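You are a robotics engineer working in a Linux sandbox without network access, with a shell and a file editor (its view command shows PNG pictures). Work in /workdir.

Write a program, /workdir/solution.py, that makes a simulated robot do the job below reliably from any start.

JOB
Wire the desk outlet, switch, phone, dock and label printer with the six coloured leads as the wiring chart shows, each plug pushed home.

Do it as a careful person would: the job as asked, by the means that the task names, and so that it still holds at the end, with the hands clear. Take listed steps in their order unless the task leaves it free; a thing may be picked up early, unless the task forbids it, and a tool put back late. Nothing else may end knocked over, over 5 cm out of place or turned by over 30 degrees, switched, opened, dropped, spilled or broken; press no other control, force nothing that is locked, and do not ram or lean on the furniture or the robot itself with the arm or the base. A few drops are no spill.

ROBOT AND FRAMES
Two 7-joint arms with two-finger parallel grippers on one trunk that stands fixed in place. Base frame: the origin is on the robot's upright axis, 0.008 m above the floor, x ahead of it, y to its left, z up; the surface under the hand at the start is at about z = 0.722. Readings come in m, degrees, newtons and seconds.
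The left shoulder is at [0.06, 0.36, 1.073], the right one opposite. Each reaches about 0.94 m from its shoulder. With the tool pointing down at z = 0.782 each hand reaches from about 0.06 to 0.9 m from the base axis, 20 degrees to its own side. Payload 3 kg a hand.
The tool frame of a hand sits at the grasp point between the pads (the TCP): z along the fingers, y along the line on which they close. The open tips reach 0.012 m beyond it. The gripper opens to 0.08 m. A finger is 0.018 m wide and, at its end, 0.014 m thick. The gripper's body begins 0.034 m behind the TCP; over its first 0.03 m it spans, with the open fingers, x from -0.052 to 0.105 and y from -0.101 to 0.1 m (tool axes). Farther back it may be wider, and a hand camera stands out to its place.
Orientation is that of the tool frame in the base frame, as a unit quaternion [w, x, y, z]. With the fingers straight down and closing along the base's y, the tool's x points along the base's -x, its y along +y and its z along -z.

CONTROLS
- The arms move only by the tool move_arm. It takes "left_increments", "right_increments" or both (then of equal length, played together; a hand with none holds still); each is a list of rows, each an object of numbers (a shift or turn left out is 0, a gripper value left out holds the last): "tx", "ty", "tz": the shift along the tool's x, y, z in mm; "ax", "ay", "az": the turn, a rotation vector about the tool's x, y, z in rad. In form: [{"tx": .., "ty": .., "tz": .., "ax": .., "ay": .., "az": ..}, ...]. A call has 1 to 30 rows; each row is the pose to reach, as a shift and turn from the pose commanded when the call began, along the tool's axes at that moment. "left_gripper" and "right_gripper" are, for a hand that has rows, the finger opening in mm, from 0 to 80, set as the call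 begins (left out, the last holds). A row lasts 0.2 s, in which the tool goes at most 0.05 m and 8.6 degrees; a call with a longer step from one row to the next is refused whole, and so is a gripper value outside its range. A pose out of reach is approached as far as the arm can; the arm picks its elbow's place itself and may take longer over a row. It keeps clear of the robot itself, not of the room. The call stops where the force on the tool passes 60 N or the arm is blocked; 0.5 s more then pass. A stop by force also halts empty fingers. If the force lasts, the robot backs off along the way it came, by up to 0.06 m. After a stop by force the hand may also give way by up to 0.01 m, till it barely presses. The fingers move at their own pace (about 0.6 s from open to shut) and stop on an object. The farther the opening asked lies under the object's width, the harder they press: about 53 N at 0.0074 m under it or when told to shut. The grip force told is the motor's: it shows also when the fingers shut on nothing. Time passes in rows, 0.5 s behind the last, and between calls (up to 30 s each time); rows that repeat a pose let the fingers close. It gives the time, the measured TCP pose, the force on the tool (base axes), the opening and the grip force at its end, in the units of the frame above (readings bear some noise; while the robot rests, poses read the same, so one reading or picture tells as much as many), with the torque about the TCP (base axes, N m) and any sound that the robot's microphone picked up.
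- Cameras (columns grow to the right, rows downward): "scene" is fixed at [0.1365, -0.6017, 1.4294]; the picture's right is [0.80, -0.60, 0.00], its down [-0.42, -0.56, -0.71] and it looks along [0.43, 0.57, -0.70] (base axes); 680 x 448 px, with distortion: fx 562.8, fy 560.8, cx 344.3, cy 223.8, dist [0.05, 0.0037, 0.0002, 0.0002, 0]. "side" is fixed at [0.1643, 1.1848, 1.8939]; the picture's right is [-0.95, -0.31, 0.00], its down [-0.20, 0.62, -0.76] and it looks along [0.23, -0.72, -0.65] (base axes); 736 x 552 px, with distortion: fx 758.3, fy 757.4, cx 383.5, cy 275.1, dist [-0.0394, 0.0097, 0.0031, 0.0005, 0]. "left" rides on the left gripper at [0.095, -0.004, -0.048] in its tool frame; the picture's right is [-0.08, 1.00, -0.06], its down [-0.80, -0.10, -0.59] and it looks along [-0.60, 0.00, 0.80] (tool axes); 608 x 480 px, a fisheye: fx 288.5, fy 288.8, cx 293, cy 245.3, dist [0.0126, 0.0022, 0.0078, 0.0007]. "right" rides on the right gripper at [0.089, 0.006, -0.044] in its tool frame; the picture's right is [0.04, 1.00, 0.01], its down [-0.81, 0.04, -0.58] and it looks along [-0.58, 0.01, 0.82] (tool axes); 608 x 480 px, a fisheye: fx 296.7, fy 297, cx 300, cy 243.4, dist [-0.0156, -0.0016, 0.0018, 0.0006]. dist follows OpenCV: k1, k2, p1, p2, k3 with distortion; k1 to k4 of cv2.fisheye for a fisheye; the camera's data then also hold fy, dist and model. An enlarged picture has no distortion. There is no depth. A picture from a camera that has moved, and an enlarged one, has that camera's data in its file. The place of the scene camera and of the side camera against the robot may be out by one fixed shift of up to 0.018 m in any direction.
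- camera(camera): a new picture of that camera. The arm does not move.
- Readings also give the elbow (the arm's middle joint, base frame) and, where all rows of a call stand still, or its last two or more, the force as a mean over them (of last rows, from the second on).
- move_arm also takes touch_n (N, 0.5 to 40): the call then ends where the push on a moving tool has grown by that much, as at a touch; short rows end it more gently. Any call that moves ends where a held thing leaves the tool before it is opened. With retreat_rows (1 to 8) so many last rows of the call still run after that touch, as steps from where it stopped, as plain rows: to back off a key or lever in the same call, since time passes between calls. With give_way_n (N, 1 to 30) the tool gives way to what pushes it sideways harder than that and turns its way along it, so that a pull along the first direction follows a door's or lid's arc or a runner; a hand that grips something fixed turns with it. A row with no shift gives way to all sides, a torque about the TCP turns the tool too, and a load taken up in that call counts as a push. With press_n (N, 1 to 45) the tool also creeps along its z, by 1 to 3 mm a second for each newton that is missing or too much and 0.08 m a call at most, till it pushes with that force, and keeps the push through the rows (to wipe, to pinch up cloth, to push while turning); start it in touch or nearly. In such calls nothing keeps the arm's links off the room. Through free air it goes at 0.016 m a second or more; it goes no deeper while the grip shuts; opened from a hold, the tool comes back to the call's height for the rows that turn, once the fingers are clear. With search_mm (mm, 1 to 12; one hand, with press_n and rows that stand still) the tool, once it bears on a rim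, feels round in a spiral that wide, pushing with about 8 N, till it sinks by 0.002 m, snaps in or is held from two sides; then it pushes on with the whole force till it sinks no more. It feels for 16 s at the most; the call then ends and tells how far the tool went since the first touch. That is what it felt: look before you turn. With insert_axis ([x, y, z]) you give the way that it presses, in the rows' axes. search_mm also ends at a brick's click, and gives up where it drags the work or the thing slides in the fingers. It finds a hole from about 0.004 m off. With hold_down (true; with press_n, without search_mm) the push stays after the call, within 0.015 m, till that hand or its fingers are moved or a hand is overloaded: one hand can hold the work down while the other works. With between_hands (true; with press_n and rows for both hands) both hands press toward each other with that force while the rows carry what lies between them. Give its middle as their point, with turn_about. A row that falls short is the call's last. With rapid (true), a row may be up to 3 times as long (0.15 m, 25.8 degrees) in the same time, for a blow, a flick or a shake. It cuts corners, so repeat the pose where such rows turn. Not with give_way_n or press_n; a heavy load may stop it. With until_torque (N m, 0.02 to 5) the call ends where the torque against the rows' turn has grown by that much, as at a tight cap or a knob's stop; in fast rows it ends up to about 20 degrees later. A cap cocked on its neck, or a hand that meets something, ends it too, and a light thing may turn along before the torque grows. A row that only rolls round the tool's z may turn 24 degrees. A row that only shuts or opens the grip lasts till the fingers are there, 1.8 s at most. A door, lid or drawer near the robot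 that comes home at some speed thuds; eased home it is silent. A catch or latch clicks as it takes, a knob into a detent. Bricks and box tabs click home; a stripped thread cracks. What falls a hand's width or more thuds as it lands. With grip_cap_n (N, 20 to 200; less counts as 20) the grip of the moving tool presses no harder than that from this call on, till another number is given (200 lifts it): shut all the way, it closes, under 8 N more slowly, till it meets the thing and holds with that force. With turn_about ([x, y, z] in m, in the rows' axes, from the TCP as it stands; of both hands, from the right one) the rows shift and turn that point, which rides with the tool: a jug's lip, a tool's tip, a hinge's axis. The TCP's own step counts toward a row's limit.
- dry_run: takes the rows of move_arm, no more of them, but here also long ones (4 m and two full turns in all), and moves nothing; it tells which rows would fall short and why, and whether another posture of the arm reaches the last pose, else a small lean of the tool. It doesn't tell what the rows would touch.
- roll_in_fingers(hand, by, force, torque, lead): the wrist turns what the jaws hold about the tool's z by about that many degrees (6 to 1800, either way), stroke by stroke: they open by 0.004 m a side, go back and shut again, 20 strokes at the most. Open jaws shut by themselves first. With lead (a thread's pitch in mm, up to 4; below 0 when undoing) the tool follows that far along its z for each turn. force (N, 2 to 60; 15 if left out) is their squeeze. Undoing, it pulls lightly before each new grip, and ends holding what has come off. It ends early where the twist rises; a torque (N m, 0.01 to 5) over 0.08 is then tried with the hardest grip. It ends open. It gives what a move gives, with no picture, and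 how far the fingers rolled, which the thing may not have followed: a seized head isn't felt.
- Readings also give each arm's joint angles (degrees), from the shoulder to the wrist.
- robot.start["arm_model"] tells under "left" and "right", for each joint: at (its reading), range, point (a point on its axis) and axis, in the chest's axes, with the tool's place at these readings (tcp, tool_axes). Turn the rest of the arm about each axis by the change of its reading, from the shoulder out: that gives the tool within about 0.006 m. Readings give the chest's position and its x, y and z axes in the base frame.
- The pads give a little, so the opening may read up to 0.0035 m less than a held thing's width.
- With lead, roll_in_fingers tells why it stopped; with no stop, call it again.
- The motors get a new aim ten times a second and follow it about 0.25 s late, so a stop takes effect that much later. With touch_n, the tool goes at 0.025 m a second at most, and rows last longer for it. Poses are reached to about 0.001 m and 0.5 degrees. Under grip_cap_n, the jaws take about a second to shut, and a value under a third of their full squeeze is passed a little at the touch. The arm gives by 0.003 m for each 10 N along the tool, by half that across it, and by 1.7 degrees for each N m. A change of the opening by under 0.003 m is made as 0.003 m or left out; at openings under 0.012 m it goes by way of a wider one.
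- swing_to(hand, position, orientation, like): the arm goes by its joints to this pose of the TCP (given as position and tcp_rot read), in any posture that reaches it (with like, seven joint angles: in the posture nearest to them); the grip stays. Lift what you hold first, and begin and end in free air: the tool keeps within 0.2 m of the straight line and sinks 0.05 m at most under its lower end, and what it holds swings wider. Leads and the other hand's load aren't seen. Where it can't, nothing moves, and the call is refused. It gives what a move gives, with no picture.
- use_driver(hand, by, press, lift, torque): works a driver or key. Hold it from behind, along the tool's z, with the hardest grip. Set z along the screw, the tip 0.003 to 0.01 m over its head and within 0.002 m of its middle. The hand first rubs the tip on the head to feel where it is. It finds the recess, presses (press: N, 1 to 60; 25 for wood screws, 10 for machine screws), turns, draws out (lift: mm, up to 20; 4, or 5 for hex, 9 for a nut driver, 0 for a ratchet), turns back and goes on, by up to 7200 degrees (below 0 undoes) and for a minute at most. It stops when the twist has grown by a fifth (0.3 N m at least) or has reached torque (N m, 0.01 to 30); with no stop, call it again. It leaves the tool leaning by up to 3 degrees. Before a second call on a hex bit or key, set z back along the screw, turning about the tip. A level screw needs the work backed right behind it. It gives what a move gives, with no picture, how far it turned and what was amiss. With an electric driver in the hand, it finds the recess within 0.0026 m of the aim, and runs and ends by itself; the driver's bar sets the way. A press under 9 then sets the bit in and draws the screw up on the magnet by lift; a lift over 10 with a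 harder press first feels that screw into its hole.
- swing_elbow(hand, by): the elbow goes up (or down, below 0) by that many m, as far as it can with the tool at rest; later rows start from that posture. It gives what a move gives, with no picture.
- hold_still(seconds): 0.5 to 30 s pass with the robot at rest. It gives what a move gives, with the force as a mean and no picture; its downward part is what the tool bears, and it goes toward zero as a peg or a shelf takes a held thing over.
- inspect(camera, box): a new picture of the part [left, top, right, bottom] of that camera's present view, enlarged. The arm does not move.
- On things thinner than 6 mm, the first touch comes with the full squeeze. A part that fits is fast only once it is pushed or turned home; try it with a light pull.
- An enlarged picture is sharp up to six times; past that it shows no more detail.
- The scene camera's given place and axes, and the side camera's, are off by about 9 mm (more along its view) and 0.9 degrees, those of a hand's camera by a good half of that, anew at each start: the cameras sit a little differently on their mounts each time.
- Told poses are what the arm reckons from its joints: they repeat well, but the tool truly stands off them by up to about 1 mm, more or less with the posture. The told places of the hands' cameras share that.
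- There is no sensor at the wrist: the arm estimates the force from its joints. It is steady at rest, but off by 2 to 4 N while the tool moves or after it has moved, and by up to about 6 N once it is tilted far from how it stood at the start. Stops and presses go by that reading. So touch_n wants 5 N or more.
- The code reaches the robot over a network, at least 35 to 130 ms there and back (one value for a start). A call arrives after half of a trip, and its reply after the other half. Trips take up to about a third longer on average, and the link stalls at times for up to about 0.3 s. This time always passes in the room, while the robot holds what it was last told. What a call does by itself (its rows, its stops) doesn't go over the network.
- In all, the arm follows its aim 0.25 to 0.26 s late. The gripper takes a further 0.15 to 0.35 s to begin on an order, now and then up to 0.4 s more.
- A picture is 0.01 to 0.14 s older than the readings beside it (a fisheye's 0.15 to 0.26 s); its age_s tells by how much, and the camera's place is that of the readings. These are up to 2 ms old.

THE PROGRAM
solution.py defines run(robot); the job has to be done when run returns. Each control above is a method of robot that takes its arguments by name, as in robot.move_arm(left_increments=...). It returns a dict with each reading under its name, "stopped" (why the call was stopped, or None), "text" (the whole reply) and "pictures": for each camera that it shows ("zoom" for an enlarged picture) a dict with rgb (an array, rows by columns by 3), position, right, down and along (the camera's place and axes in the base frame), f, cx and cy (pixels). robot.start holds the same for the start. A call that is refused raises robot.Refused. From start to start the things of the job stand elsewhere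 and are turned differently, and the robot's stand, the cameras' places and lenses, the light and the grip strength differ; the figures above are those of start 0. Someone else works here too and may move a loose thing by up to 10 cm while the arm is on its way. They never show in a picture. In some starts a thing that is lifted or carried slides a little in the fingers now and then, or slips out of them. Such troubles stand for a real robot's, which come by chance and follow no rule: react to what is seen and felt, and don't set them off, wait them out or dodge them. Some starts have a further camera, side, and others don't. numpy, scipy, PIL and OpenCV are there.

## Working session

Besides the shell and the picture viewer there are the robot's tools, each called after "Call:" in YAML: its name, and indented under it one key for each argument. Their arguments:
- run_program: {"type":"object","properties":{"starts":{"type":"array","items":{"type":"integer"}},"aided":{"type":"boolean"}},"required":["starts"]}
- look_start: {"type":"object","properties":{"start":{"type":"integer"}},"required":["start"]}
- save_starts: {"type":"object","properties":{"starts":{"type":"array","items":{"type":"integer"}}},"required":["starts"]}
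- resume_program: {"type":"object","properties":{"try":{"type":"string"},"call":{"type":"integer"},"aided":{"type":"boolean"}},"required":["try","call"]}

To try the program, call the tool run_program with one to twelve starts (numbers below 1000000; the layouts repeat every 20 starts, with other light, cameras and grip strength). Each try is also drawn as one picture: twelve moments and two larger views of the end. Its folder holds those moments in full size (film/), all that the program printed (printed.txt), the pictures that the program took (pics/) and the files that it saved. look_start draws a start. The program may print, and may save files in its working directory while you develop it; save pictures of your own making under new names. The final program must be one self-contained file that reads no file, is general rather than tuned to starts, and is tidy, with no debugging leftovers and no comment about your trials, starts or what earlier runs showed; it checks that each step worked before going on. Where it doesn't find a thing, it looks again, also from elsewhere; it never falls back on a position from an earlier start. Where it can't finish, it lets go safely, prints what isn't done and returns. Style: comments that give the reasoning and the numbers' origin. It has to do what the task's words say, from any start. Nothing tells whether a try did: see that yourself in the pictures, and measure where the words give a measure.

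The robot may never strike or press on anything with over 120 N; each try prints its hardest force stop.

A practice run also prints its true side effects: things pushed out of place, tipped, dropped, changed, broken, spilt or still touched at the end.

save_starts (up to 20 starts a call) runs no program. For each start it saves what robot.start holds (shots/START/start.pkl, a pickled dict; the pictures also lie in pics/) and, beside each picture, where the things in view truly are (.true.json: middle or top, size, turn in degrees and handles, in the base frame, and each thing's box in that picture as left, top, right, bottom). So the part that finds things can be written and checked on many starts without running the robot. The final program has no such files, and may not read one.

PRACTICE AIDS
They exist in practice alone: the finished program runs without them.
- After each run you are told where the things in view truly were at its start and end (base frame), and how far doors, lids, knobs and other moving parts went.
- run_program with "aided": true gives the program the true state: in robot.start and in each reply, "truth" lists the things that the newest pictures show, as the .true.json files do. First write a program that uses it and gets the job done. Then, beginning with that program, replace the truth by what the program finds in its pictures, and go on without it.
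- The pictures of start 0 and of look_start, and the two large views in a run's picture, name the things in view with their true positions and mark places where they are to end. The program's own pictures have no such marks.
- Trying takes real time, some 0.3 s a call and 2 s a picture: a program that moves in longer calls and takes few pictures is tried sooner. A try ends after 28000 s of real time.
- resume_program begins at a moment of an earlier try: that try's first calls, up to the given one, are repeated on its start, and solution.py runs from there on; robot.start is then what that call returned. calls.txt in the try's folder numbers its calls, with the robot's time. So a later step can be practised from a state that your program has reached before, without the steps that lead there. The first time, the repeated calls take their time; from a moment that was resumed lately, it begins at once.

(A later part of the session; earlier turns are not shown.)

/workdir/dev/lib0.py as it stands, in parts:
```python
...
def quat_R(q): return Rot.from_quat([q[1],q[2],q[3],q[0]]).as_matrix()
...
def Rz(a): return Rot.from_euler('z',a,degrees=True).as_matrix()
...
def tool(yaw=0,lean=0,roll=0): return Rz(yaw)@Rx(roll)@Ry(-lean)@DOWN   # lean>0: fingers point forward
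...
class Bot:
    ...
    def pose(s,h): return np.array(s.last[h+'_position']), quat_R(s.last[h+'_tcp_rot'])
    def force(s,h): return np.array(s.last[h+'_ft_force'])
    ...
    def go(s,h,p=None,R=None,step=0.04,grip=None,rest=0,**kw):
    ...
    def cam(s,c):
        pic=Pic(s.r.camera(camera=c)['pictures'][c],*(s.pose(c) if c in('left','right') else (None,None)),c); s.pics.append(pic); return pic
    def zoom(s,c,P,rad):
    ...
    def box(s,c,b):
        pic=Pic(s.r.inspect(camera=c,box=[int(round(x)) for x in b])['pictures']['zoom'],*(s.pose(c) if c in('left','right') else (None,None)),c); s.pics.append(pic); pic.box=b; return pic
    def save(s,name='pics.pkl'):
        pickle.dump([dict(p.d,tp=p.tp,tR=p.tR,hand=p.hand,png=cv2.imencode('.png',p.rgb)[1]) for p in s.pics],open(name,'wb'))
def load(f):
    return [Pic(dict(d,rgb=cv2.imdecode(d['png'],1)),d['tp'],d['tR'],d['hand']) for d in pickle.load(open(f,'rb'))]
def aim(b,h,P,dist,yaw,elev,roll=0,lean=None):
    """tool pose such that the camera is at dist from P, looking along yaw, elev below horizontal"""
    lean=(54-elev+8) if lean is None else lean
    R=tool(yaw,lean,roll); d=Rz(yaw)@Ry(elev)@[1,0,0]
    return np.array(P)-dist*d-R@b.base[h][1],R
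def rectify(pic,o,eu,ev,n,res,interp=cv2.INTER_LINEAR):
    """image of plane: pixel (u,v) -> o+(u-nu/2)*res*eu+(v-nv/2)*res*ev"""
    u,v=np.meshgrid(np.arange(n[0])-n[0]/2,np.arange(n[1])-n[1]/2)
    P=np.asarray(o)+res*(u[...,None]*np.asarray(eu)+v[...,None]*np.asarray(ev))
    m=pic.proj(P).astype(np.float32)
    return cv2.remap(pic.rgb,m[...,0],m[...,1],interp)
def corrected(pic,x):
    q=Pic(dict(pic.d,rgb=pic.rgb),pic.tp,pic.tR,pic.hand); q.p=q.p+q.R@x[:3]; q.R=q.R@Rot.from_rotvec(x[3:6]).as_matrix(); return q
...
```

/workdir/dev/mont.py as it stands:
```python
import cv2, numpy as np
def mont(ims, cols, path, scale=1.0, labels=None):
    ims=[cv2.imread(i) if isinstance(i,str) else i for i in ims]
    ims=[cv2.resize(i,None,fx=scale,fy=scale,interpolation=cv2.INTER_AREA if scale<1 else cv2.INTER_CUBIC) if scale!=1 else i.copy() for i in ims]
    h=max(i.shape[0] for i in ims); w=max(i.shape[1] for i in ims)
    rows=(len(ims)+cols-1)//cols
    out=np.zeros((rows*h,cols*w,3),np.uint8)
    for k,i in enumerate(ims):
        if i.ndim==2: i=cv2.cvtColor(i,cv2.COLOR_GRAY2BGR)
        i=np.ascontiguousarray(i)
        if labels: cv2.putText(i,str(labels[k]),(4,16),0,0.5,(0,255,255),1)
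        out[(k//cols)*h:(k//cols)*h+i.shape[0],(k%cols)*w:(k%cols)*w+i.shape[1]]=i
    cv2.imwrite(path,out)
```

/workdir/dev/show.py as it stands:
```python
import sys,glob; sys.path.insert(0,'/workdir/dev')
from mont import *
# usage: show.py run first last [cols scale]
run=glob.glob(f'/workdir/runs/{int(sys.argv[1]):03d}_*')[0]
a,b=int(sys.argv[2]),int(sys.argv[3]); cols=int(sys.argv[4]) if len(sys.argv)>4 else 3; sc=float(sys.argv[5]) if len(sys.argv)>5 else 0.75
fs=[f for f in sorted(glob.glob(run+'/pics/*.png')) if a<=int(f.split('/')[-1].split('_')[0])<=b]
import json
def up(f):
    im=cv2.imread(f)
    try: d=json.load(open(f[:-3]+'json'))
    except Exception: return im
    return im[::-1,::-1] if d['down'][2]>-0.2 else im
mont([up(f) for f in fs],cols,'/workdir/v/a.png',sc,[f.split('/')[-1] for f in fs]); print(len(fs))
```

View /workdir/v/a.png

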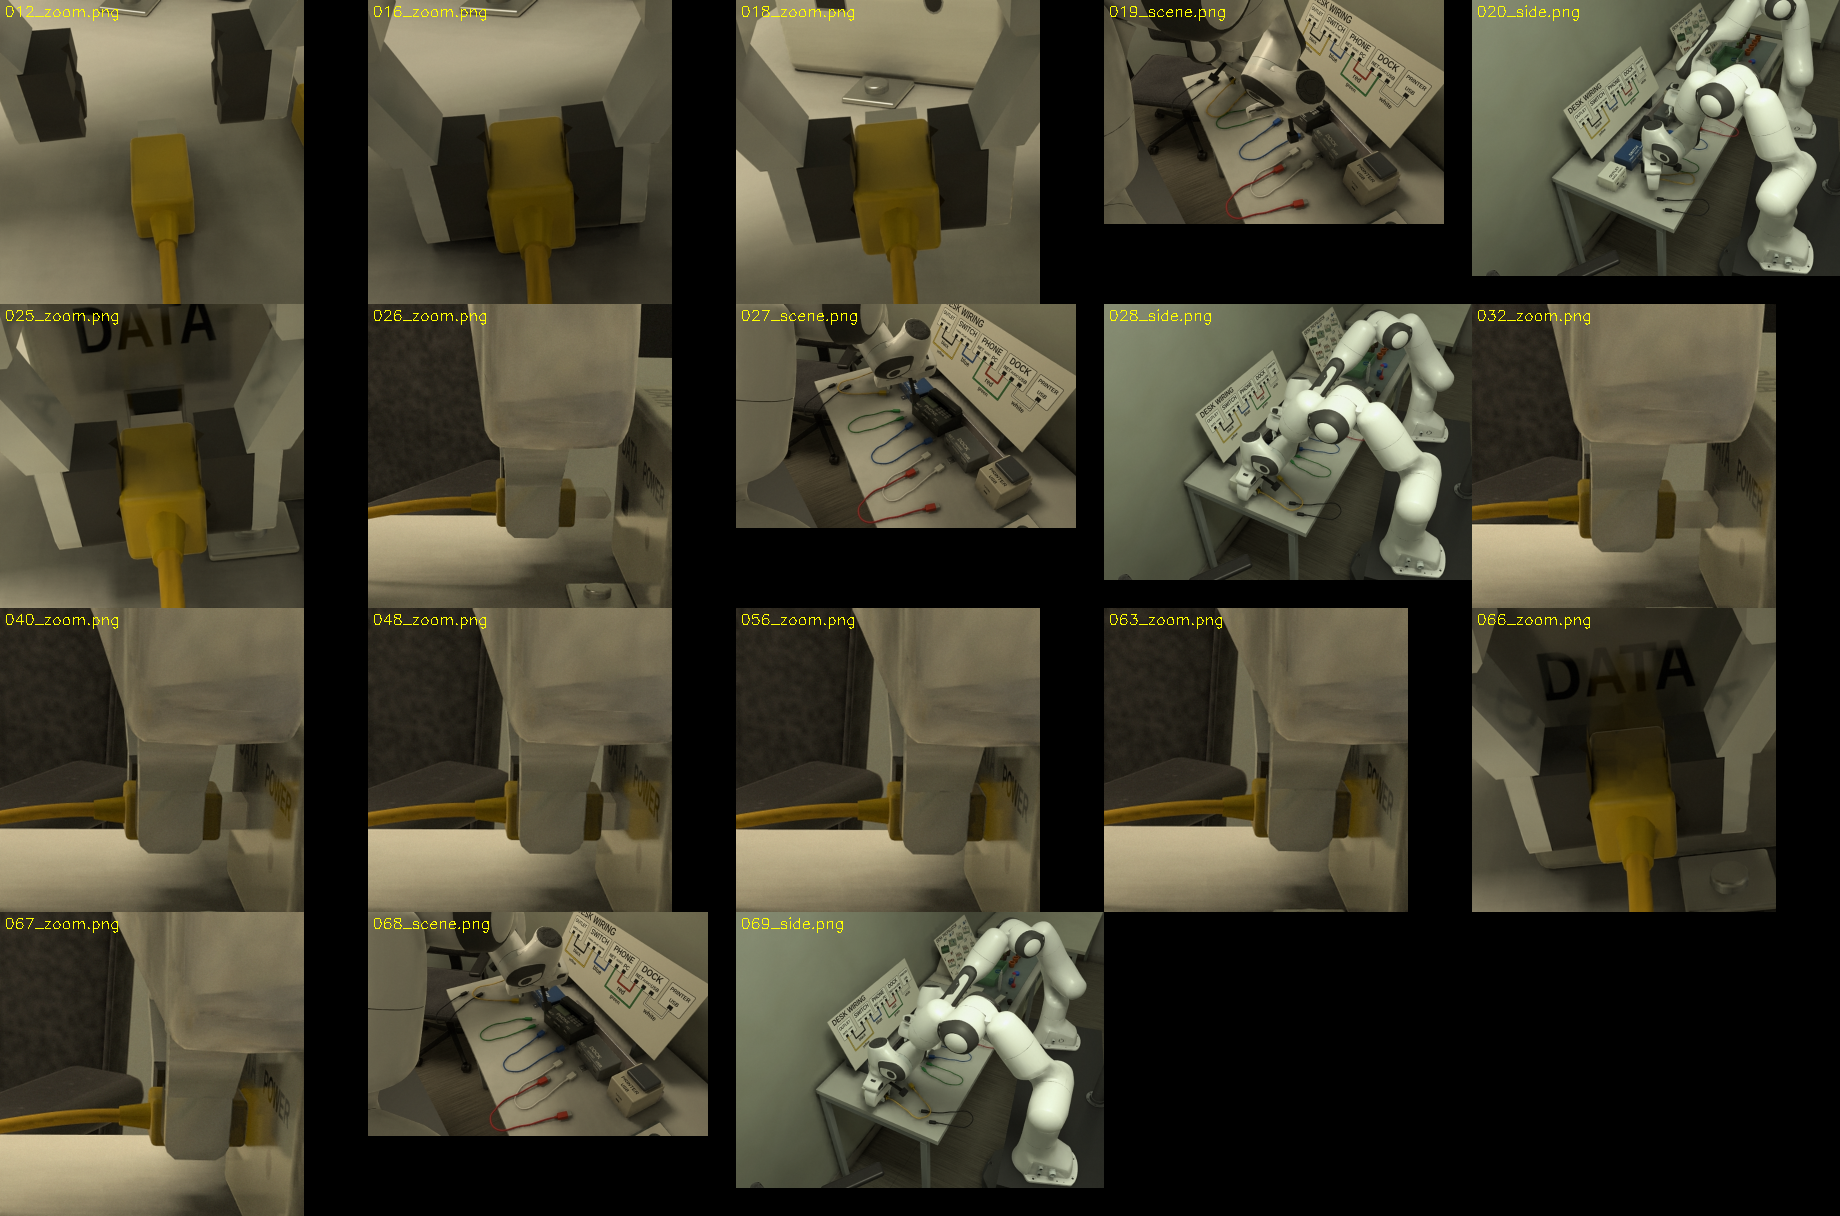

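```bash
cd /workdir
cat > dev/meas2.py <<'E'
import sys; sys.path.insert(0,'/workdir/dev')
from lib0 import *; from mont import mont
cal=pickle.load(open('dev/cal0.pkl','rb'))
def grid(im,res,step=0.01):
    im=np.ascontiguousarray(im[...,::-1]); h,w=im.shape[:2]
    for k in range(-30,31):
        for kk in range(-30,31):
            cv2.circle(im,(int(round(w/2+k*step/res)),int(round(h/2+kk*step/res))),2 if k==0 or kk==0 else 1,(0,0,255),-1)
    return im
P=load('runs/004_start0/pics.pkl'); p=corrected(P[8],cal['right'])
a=grid(rectify(p,[0.5,0.03,0.95],[1,0,0],[0,0,-1],(900,900),0.0003),0.0003)[:520]
P=load('runs/006_start0/pics.pkl'); r=[i for i,p in enumerate(P) if p.hand=='right']; p=corrected(P[r[1]],cal['right']); l=P[r[1]-1]
b=grid(rectify(p,l.tp,-l.tR[:,0],l.tR[:,2],(900,520),0.0001),0.0001,0.005)
mont([a,b],2,'v/a.png')
for i in range(20):
    s=pickle.load(open(f'shots/{i}/start.pkl','rb'))
    o=[]
    for h in('left','right'):
        R=quat_R(s[h+'_tcp_rot']); c=s['pictures'][h]; o+=[np.round(R.T@(c['position']-s[h+'_position'])*1000),np.round(R.T@c['along'],2),np.round((R.T@c['right'])[0],2)]
    print(i,*o)
E
python3 dev/meas2.py
cat > solution.py <<'E'
import sys; sys.path.insert(0,'/workdir/dev')
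from lib0 import *
def run(robot):
    b=Bot(robot); h='left'
    b.go('right',[0.4,-0.45,1.0],tool())
    def views(h,P,yaw):
        for dist,y,elev,lean in ((0.17,0,88,-30),(0.15,60,35,0),(0.15,-60,35,0),(0.15,0,45,0)):
            b.go(h,*aim(b,h,P,dist,yaw+y,elev,0,lean),rest=4); b.zoom(h,P,0.032); b.go(h,b.cmd[h][0]+[0,0,0.04])
    views(h,[0.544,0.187,0.729],16); views(h,[0.494,0.255,0.728],11)
    def views2(h,P,yaw):
        for dist,y,elev,lean in ((0.2,0,88,-30),(0.18,60,48,0),(0.18,-60,48,0),(0.18,0,48,0)):
            b.go(h,*aim(b,h,P,dist,yaw+y,elev,0,lean),rest=4); b.zoom(h,P,0.032)
    b.go(h,[0.5,0.1,0.9]); views2(h,[0.561,-0.016,0.727],-8)
    b.go(h,[0.4,0.45,1.0],tool()); h='right'
    views2(h,[0.53,-0.2,0.727],-5)
    for o,yaw in (([0.6084,-0.09,0.76],-0.4),([0.5664,-0.405,0.76],-8.3)):
        n=Rz(yaw)[:,0]; pre=np.array(o)-n*0.02
        b.go(h,pre-n*0.03+[0,0,0.1],tool(yaw,17),grip=0); b.go(h,pre-n*0.03);  b.go(h,pre,rest=2)
        b.zoom('side',o,0.15)
        for k in range(0,70,2):
            b.go(h,pre+n*0.001*k); F=Rz(-yaw)@b.force(h); print(k,Rz(-yaw)@(b.pose(h)[0]-pre)*1000,F,b.last['right_wrist_torque'])
            if abs(F[0])>30: break
        b.go(h,pre-n*0.04);b.go(h,pre-n*0.04+[0,0,0.12],rest=3); b.cam(h)
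    b.save()
E
```

```text
0 [ 94.  -2. -48.] [-0.6  0.   0.8] -0.08 [ 89.   4. -43.] [-0.58  0.01  0.82] 0.04
1 [ 89.  -1. -47.] [-0.59 -0.03  0.81] -0.04 [ 89.  -4. -47.] [-0.5  -0.02  0.87] 0.05
2 [ 83.   1. -44.] [-0.6   0.02  0.8 ] 0.04 [ 88.  -6. -47.] [-0.54 -0.02  0.84] 0.08
3 [ 84.  -0. -46.] [-0.51  0.07  0.86] -0.03 [ 87.  -2. -42.] [-0.56  0.04  0.83] -0.02
4 [ 85.  -4. -48.] [-0.62 -0.07  0.78] -0.02 [ 91.   1. -44.] [-0.53 -0.05  0.84] -0.07
5 [ 88.   6. -46.] [-0.54  0.04  0.84] 0.07 [ 90.   4. -47.] [-0.53 -0.01  0.85] 0.03
6 [ 90.  -0. -42.] [-0.5   0.04  0.86] 0.02 [ 94.   2. -47.] [-0.57 -0.02  0.82] 0.04
7 [ 88.  -4. -44.] [-0.54 -0.    0.84] 0.06 [ 92.   5. -47.] [-0.5   0.05  0.86] -0.02
8 [ 81.   1. -44.] [-0.63  0.04  0.78] -0.0 [ 93.   4. -44.] [-0.5  -0.06  0.87] -0.05
9 [ 87.  -4. -47.] [-0.57 -0.03  0.82] 0.03 [ 87.   6. -44.] [-0.5   0.07  0.87] -0.04
10 [ 91.  -0. -48.] [-0.53 -0.02  0.85] 0.02 [ 90.   5. -45.] [-0.51  0.02  0.86] -0.03
11 [ 92.  -2. -44.] [-0.61 -0.04  0.79] 0.05 [ 86.   0. -47.] [-0.51  0.06  0.86] 0.08
12 [ 94.  -1. -47.] [-0.57 -0.    0.82] 0.08 [ 88.  -2. -47.] [-0.5   0.05  0.86] -0.04
13 [ 91.   4. -45.] [-0.56 -0.03  0.83] -0.04 [ 86.  -5. -43.] [-0.61  0.02  0.79] 0.0
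14 [ 89.  -3. -46.] [-0.6  -0.01  0.8 ] 0.05 [ 94.  -1. -48.] [-0.57  0.07  0.82] 0.11
15 [ 89.  -2. -44.] [-0.58 -0.06  0.81] -0.07 [ 91.   4. -44.] [-0.52  0.04  0.85] 0.1
16 [ 89.  -2. -45.] [-0.57 -0.03  0.82] 0.02 [ 89.   3. -46.] [-0.59  0.02  0.8 ] -0.02
17 [ 92.   2. -48.] [-0.61 -0.05  0.79] 0.0 [ 87.   5. -44.] [-0.63 -0.01  0.78] 0.01
18 [ 85.   5. -44.] [-0.5   0.04  0.86] 0.03 [ 91.   5. -43.] [-0.6   0.04  0.8 ] 0.01
19 [ 85.   3. -46.] [-0.62  0.06  0.78] 0.0 [ 91.  -5. -48.] [-0.5   0.07  0.86] -0.05
```

View /workdir/v/a.png

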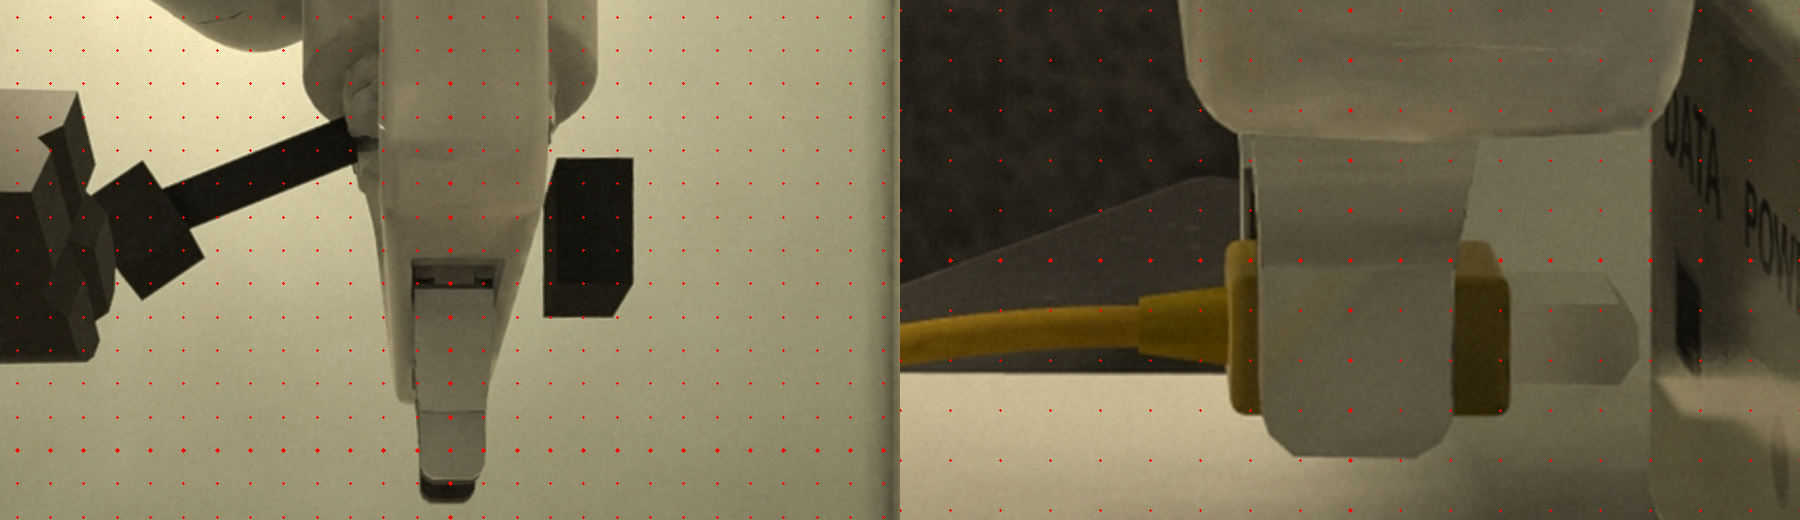

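Call:
run_program:
  starts: [0]
  aided: true

```text
start 0: the program ran to its end; ended at 108 s after 91 calls; force stops 0; side effects: none; picture: runs/007_start0/film.png
truly, at the start (base frame, m): yellow lead middle [0.457, 0.127, 0.725]; yellow plug middle [0.544, 0.187, 0.729], turned -74.0 degrees; yellow plug middle [0.577, 0.142, 0.729], turned -71.0 degrees; black lead middle [0.368, 0.246, 0.72]; black plug middle [0.446, 0.298, 0.728], turned -82.0 degrees; black plug middle [0.494, 0.255, 0.728], turned -79.0 degrees; blue lead middle [0.459, -0.116, 0.725]; blue plug middle [0.563, -0.064, 0.729], turned -79.0 degrees; blue plug middle [0.574, -0.157, 0.729], turned -96.0 degrees; green lead middle [0.463, 0.036, 0.725]; green plug middle [0.572, 0.023, 0.727], turned -128.0 degrees; green plug middle [0.561, -0.016, 0.727], turned -98.0 degrees; red lead middle [0.335, -0.259, 0.726]; red plug middle [0.452, -0.224, 0.729], turned -96.0 degrees; red plug middle [0.429, -0.344, 0.729], turned -113.0 degrees; white lead middle [0.421, -0.236, 0.725]
truly, at the end (base frame, m): yellow lead middle [0.457, 0.127, 0.725]; yellow plug middle [0.544, 0.187, 0.729], turned -74.0 degrees; yellow plug middle [0.577, 0.142, 0.729], turned -71.0 degrees; black lead middle [0.368, 0.246, 0.72]; black plug middle [0.446, 0.298, 0.728], turned -82.0 degrees; black plug middle [0.494, 0.255, 0.728], turned -79.0 degrees; blue lead middle [0.459, -0.116, 0.725]; blue plug middle [0.563, -0.064, 0.729], turned -79.0 degrees; blue plug middle [0.574, -0.157, 0.729], turned -96.0 degrees; green lead middle [0.463, 0.036, 0.725]; green plug middle [0.572, 0.023, 0.727], turned -128.0 degrees; green plug middle [0.561, -0.016, 0.727], turned -98.0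 degrees; red lead middle [0.335, -0.259, 0.726]; red plug middle [0.452, -0.224, 0.729], turned -96.0 degrees; red plug middle [0.429, -0.344, 0.729], turned -113.0 degrees; white lead middle [0.421, -0.236, 0.725]
0 [-0.3988 -0.2424 -0.1   ] [ 0.2042 -0.5986  0.8   ] [0.21, -0.05, 0.05]
2 [1.597  0.3715 0.1   ] [ 0.2014 -0.1986  1.    ] [0.01, 0.05, 0.04]
4 [ 3.6997 -0.0138  0.    ] [-0.6874 -1.8048  0.8   ] [0.21, -0.04, 0.03]
6 [6.2968 0.4043 0.2   ] [ 0.2084 -1.1986 -0.8   ] [0.32, -0.08, -0.04]
8 [ 7.901  -0.1845  0.    ] [-2.2937 -0.916   1.2   ] [0.15, 0.01, -0.06]
10 [ 7.8996  0.0155 -0.3   ] [-6.6949 -0.7468  1.6   ] [0.16, 0.01, -0.09]
12 [10.0002 -0.0698  0.    ] [-4.9922 -1.1349 -0.2   ] [0.1, -0.05, -0.03]
14 [11.8974  0.3434 -0.4   ] [-6.6005  0.0539  0.8   ] [0.19, 0.04, 0.12]
16 [13.3981  0.2539 -0.7   ] [-13.9997  -0.0977   7.1   ] [0.25, -0.05, 0.08]
18 [15.4966  0.4686  0.1   ] [-7.3019  0.249   2.1   ] [0.06, 0.01, -0.18]
20 [15.8931  0.9714 -0.2   ] [-8.5998 -0.06    2.    ] [0.11, 0.18, 0.01]
22 [18.6917  1.1909 -0.3   ] [-8.6047  0.6399 -0.7   ] [0.39, 0.04, 0.13]
24 [20.2888  1.6021 -0.9   ] [-8.6019  0.24    0.1   ] [0.25, 0.08, 0.05]
26 [21.9881  1.7139 -0.4   ] [-10.2102   1.4288   0.    ] [0.06, 0.09, -0.05]
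28 [22.386   2.0167 -1.7   ] [-16.1164   2.2875   1.4   ] [0.2, 0.16, 0.12]
30 [22.5804  2.8181 -1.8   ] [-18.9135   1.868    0.6   ] [0.26, 0.16, 0.29]
32 [22.6769  3.3188 -2.6   ] [-22.7141   1.9415   0.9   ] [0.32, 0.34, 0.14]
34 [22.8699  4.3201 -3.    ] [-26.9273   3.8121   0.4   ] [0.24, 0.33, 0.13]
36 [22.9678  4.6208 -3.4   ] [-30.7363   5.0855   0.6   ] [0.24, 0.39, 0.06]
0 [-0.4648  0.3494  0.4   ] [ 0.7402 -1.61    0.9   ] [0.19, 0.22, 0.26]
2 [1.7988 0.0733 0.2   ] [-0.3194 -1.9667  1.    ] [0.28, 0.02, 0.12]
4 [ 4.2169  0.1229 -0.8   ] [-1.3832 -0.9092  0.2   ] [0.15, 0.03, 0.19]
6 [ 6.4083  0.3415 -0.4   ] [ 0.0454 -1.004   0.1   ] [0.14, -0.06, 0.02]
8 [ 7.5133 -0.3057 -0.7   ] [ 0.2289 -0.8761  0.2   ] [0.08, -0.1, 0.07]
10 [ 8.4451  0.2344 -0.2   ] [-3.4736 -1.8205  1.5   ] [0.25, -0.07, 0.14]
12 [ 9.2244 -0.2582  0.1   ] [-6.8443 -0.19    3.7   ] [0.16, 0.03, 0.04]
14 [ 9.4079 -0.1304  0.2   ] [-12.6289  -0.0233   7.    ] [0.0, 0.03, -0.05]
16 [ 9.4079 -0.1304  0.3   ] [-15.3295  -0.2152   5.5   ] [0.08, 0.14, -0.05]
18 [9.5625 0.1953 0.3   ] [-20.2236   0.0815   6.1   ] [0.06, 0.18, -0.15]
20 [9.5625 0.1953 0.3   ] [-27.307   -0.5477  10.7   ] [0.12, 0.2, -0.17]
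22 [9.6614 0.2098 0.4   ] [-33.1761  -0.4944  12.3   ] [0.13, 0.22, -0.19]
```

```bash
cd /workdir
cat > dev/meas3.py <<'E'
import sys; sys.path.insert(0,'/workdir/dev')
from lib0 import *; from mont import mont
cal=pickle.load(open('dev/cal0.pkl','rb'))
P=load('runs/007_start0/pics.pkl')[2:]
mont([p.rgb[::-1,::-1,::-1] for p in P[:16]]+[p.rgb[:608,:608,::-1] for p in P[16:]],4,'v/a.png',0.7)
E
python3 dev/meas3.py
```

```text
(no output)
```

View /workdir/v/a.png

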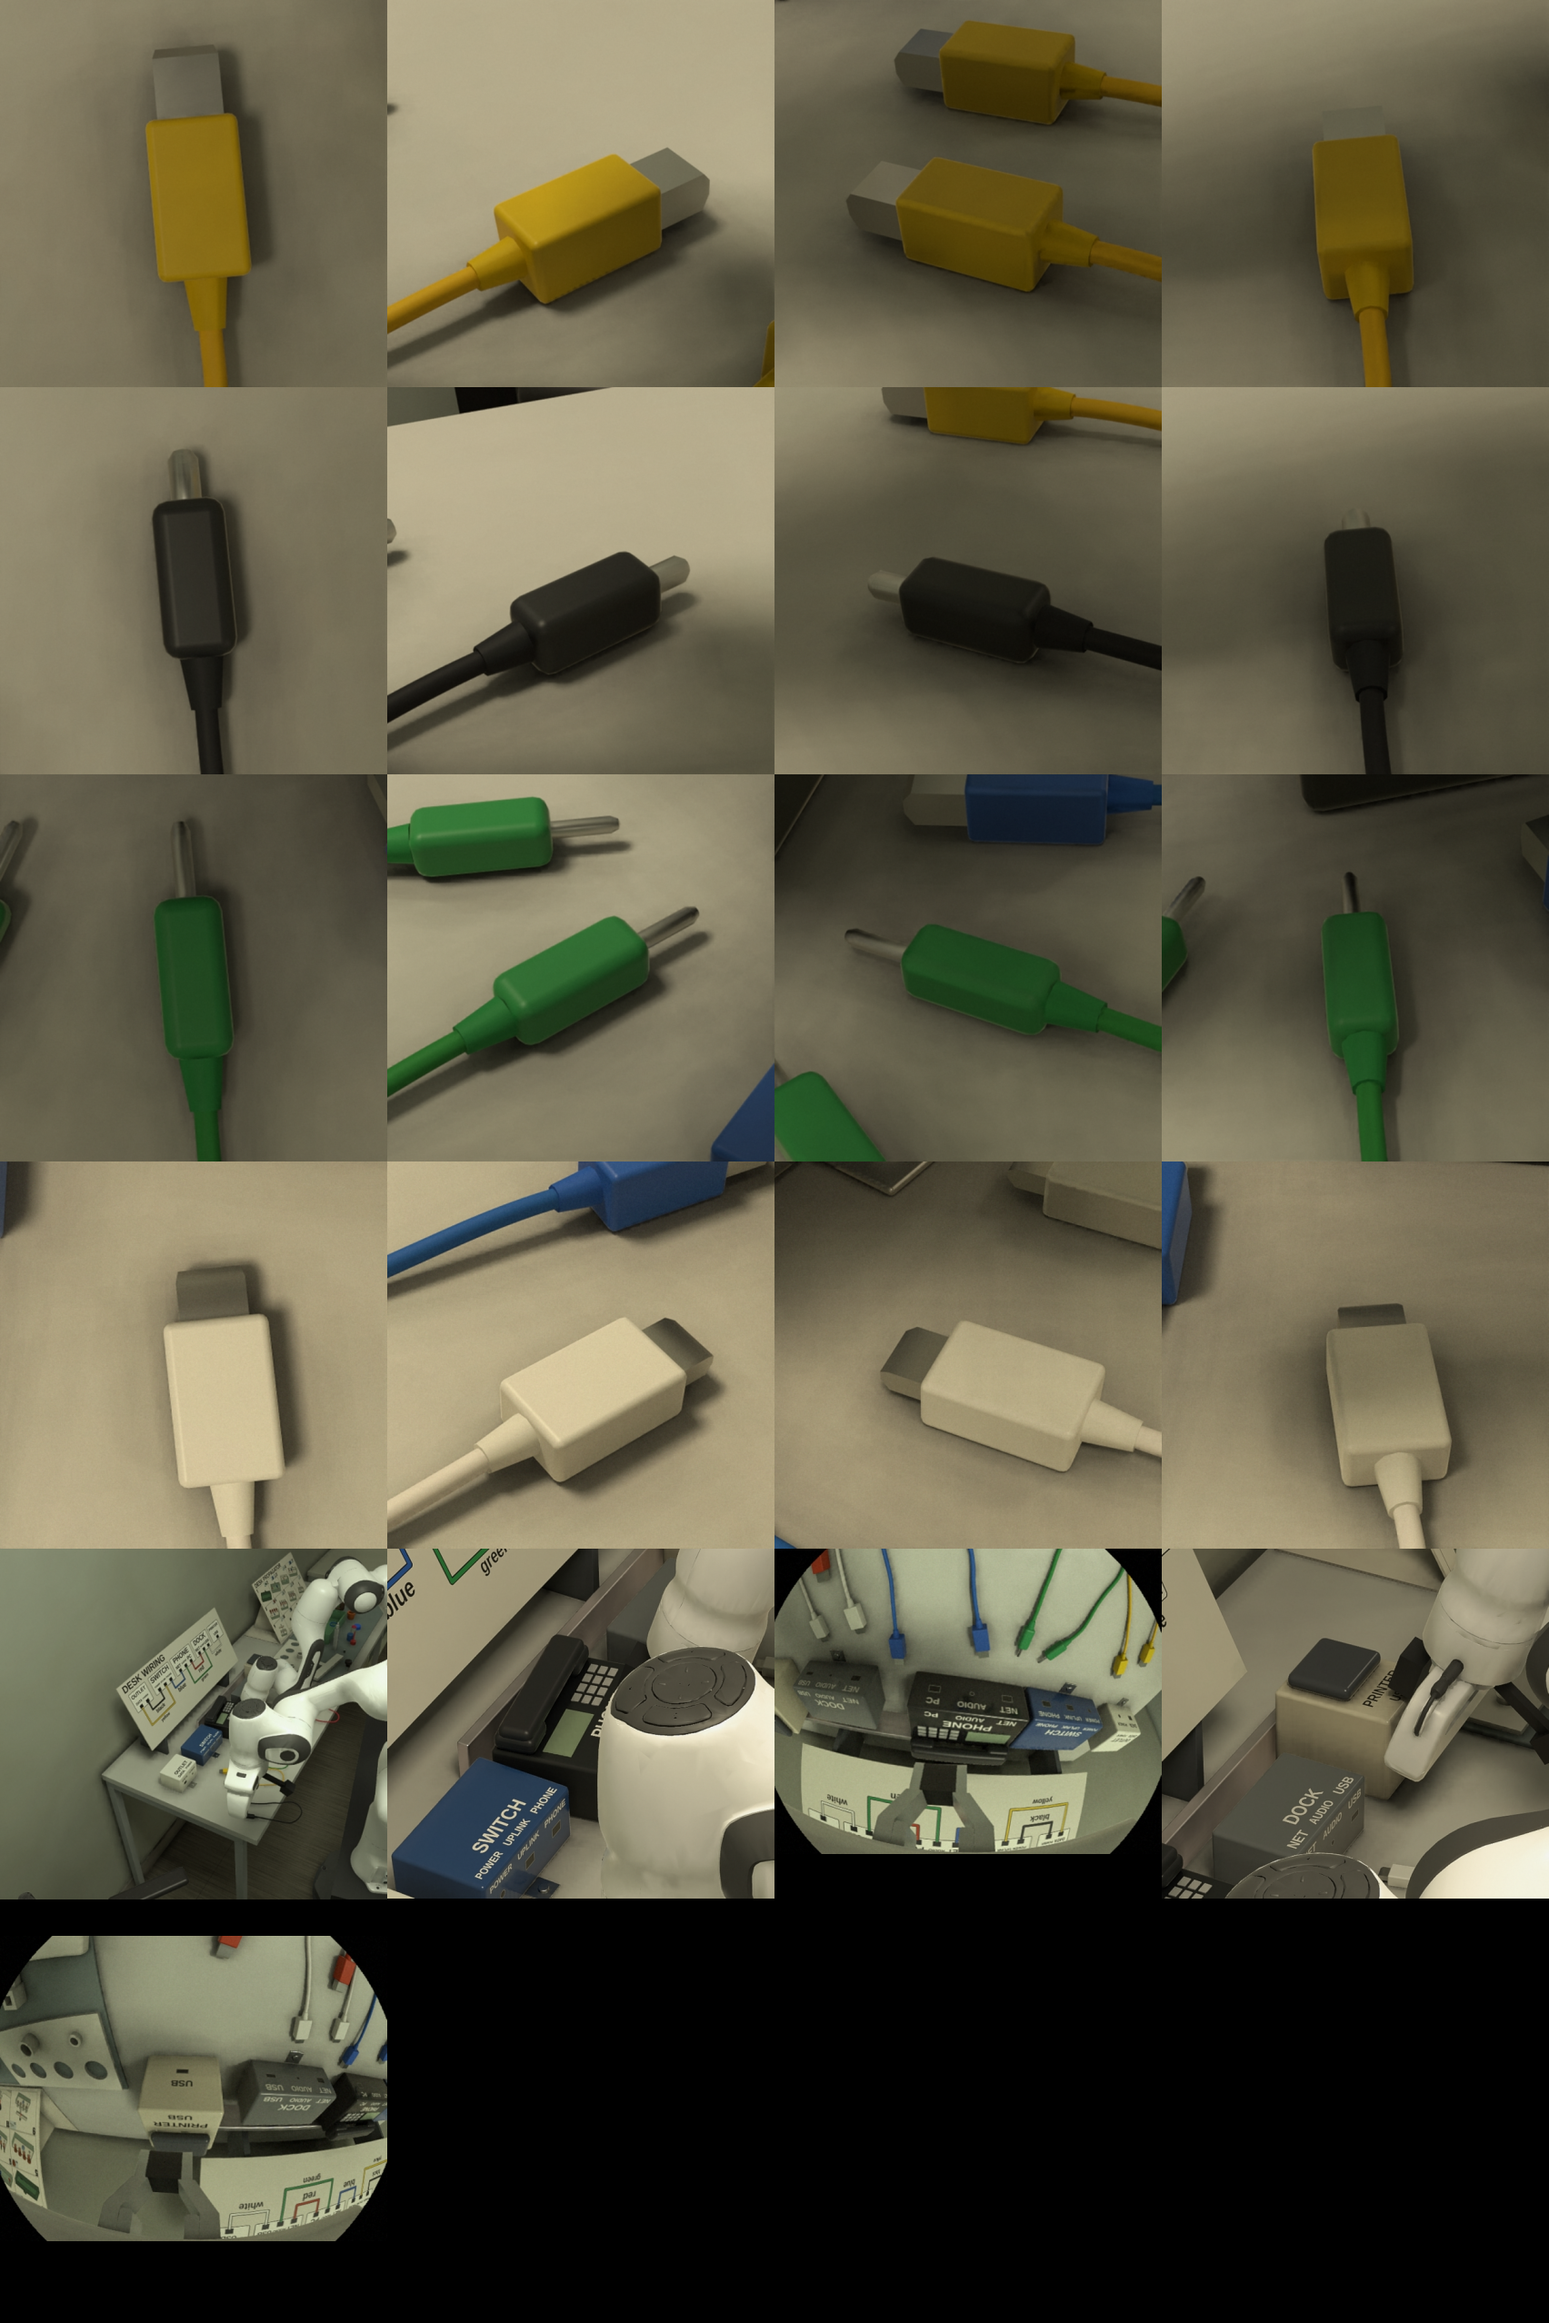

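```bash
cd /workdir; df -h . | tail -1; cat > solution.py <<'E'
import sys; sys.path.insert(0,'/workdir/dev')
from lib0 import *
def run(robot):
    b=Bot(robot); D=pickle.load(open('/workdir/dev/dev0.pkl','rb'))
    b.go('right',[0.4,-0.45,1.0],tool())
    for h,names in (('left',('outlet','switch','phone')),('right',('dock','printer'))):
        for nme in names:
            o,yaw=D[nme]; n=Rz(yaw)[:,0]; P=o+n*0.03+[0,0,0.025]
            b.go(h,*aim(b,h,P,0.22,yaw,88,0,-26),rest=4); b.zoom(h,P,0.08); b.zoom(h,P+n*0.03,0.15)
            b.go(h,*aim(b,h,P,0.22,yaw,55,0,0),rest=4); b.zoom(h,P,0.08); b.cam(h)
            b.go(h,*aim(b,h,o,0.17,yaw,28,0,12),rest=4); b.zoom(h,o,0.08)
            b.go(h,b.cmd[h][0]+[0,0,0.1])
        o,yaw=D['phone']
        for dz in (0,0.1):
            b.go(h,[0.45,-0.03,0.9+dz],tool(-10,50),rest=4); b.cam(h); b.box(h,[100,20,508,420])
        b.go(h,[0.4,0.45 if h=='left' else -0.45,1.0],tool())
    b.save()
E
python3 -c "
from PIL import ImageFont,features; print(features.check('freetype2'), ImageFont.load_default(40).getname())"
```

```text
/dev/vda        252G  1.7G   80G   2% /
True ('Aileron', 'Regular')
```

Call:
run_program:
  starts: [0]
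  aided: true

```text
start 0: the program ran to its end; ended at 61 s after 62 calls; force stops 0; side effects: none; picture: runs/008_start0/film.png
truly, at the start (base frame, m): yellow lead middle [0.457, 0.127, 0.725]; yellow plug middle [0.544, 0.187, 0.729], turned -74.0 degrees; yellow plug middle [0.577, 0.142, 0.729], turned -71.0 degrees; black lead middle [0.368, 0.246, 0.72]; black plug middle [0.446, 0.298, 0.728], turned -82.0 degrees; black plug middle [0.494, 0.255, 0.728], turned -79.0 degrees; blue lead middle [0.459, -0.116, 0.725]; blue plug middle [0.563, -0.064, 0.729], turned -79.0 degrees; blue plug middle [0.574, -0.157, 0.729], turned -96.0 degrees; green lead middle [0.463, 0.036, 0.725]; green plug middle [0.572, 0.023, 0.727], turned -128.0 degrees; green plug middle [0.561, -0.016, 0.727], turned -98.0 degrees; red lead middle [0.335, -0.259, 0.726]; red plug middle [0.452, -0.224, 0.729], turned -96.0 degrees; red plug middle [0.429, -0.344, 0.729], turned -113.0 degrees; white lead middle [0.421, -0.236, 0.725]
truly, at the end (base frame, m): yellow lead middle [0.457, 0.127, 0.725]; yellow plug middle [0.544, 0.187, 0.729], turned -74.0 degrees; yellow plug middle [0.577, 0.142, 0.729], turned -71.0 degrees; black lead middle [0.368, 0.246, 0.72]; black plug middle [0.446, 0.298, 0.728], turned -82.0 degrees; black plug middle [0.494, 0.255, 0.728], turned -79.0 degrees; blue lead middle [0.459, -0.116, 0.725]; blue plug middle [0.563, -0.064, 0.729], turned -79.0 degrees; blue plug middle [0.574, -0.157, 0.729], turned -96.0 degrees; green lead middle [0.463, 0.036, 0.725]; green plug middle [0.572, 0.023, 0.727], turned -128.0 degrees; green plug middle [0.561, -0.016, 0.727], turned -98.0 degrees; red lead middle [0.335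, -0.259, 0.726]; red plug middle [0.452, -0.224, 0.729], turned -96.0 degrees; red plug middle [0.429, -0.344, 0.729], turned -113.0 degrees; white lead middle [0.421, -0.236, 0.725]
   ! ['left hand out of reach, approached as far as the arm can: row 7 (row 7: the arm is stretched; short by 0.011 m and 1.0 degrees)']
   ! ['left hand out of reach, approached as far as the arm can: row 6 (row 6: the arm is stretched; short by 0.015 m and 3.0 degrees)']
   ! ['left hand out of reach, approached as far as the arm can: row 5 (row 5: the arm is stretched; short by 0.016 m and 3.0 degrees)']
   ! ['left hand out of reach, approached as far as the arm can: row 10 (row 10: joint 6, 7 at its end (1 is at the shoulder); short by 0.023 m and 3.0 degrees)']
```

```bash
cd /workdir; python3 dev/show.py 8 3 200 7 0.45
```

```text
33
```

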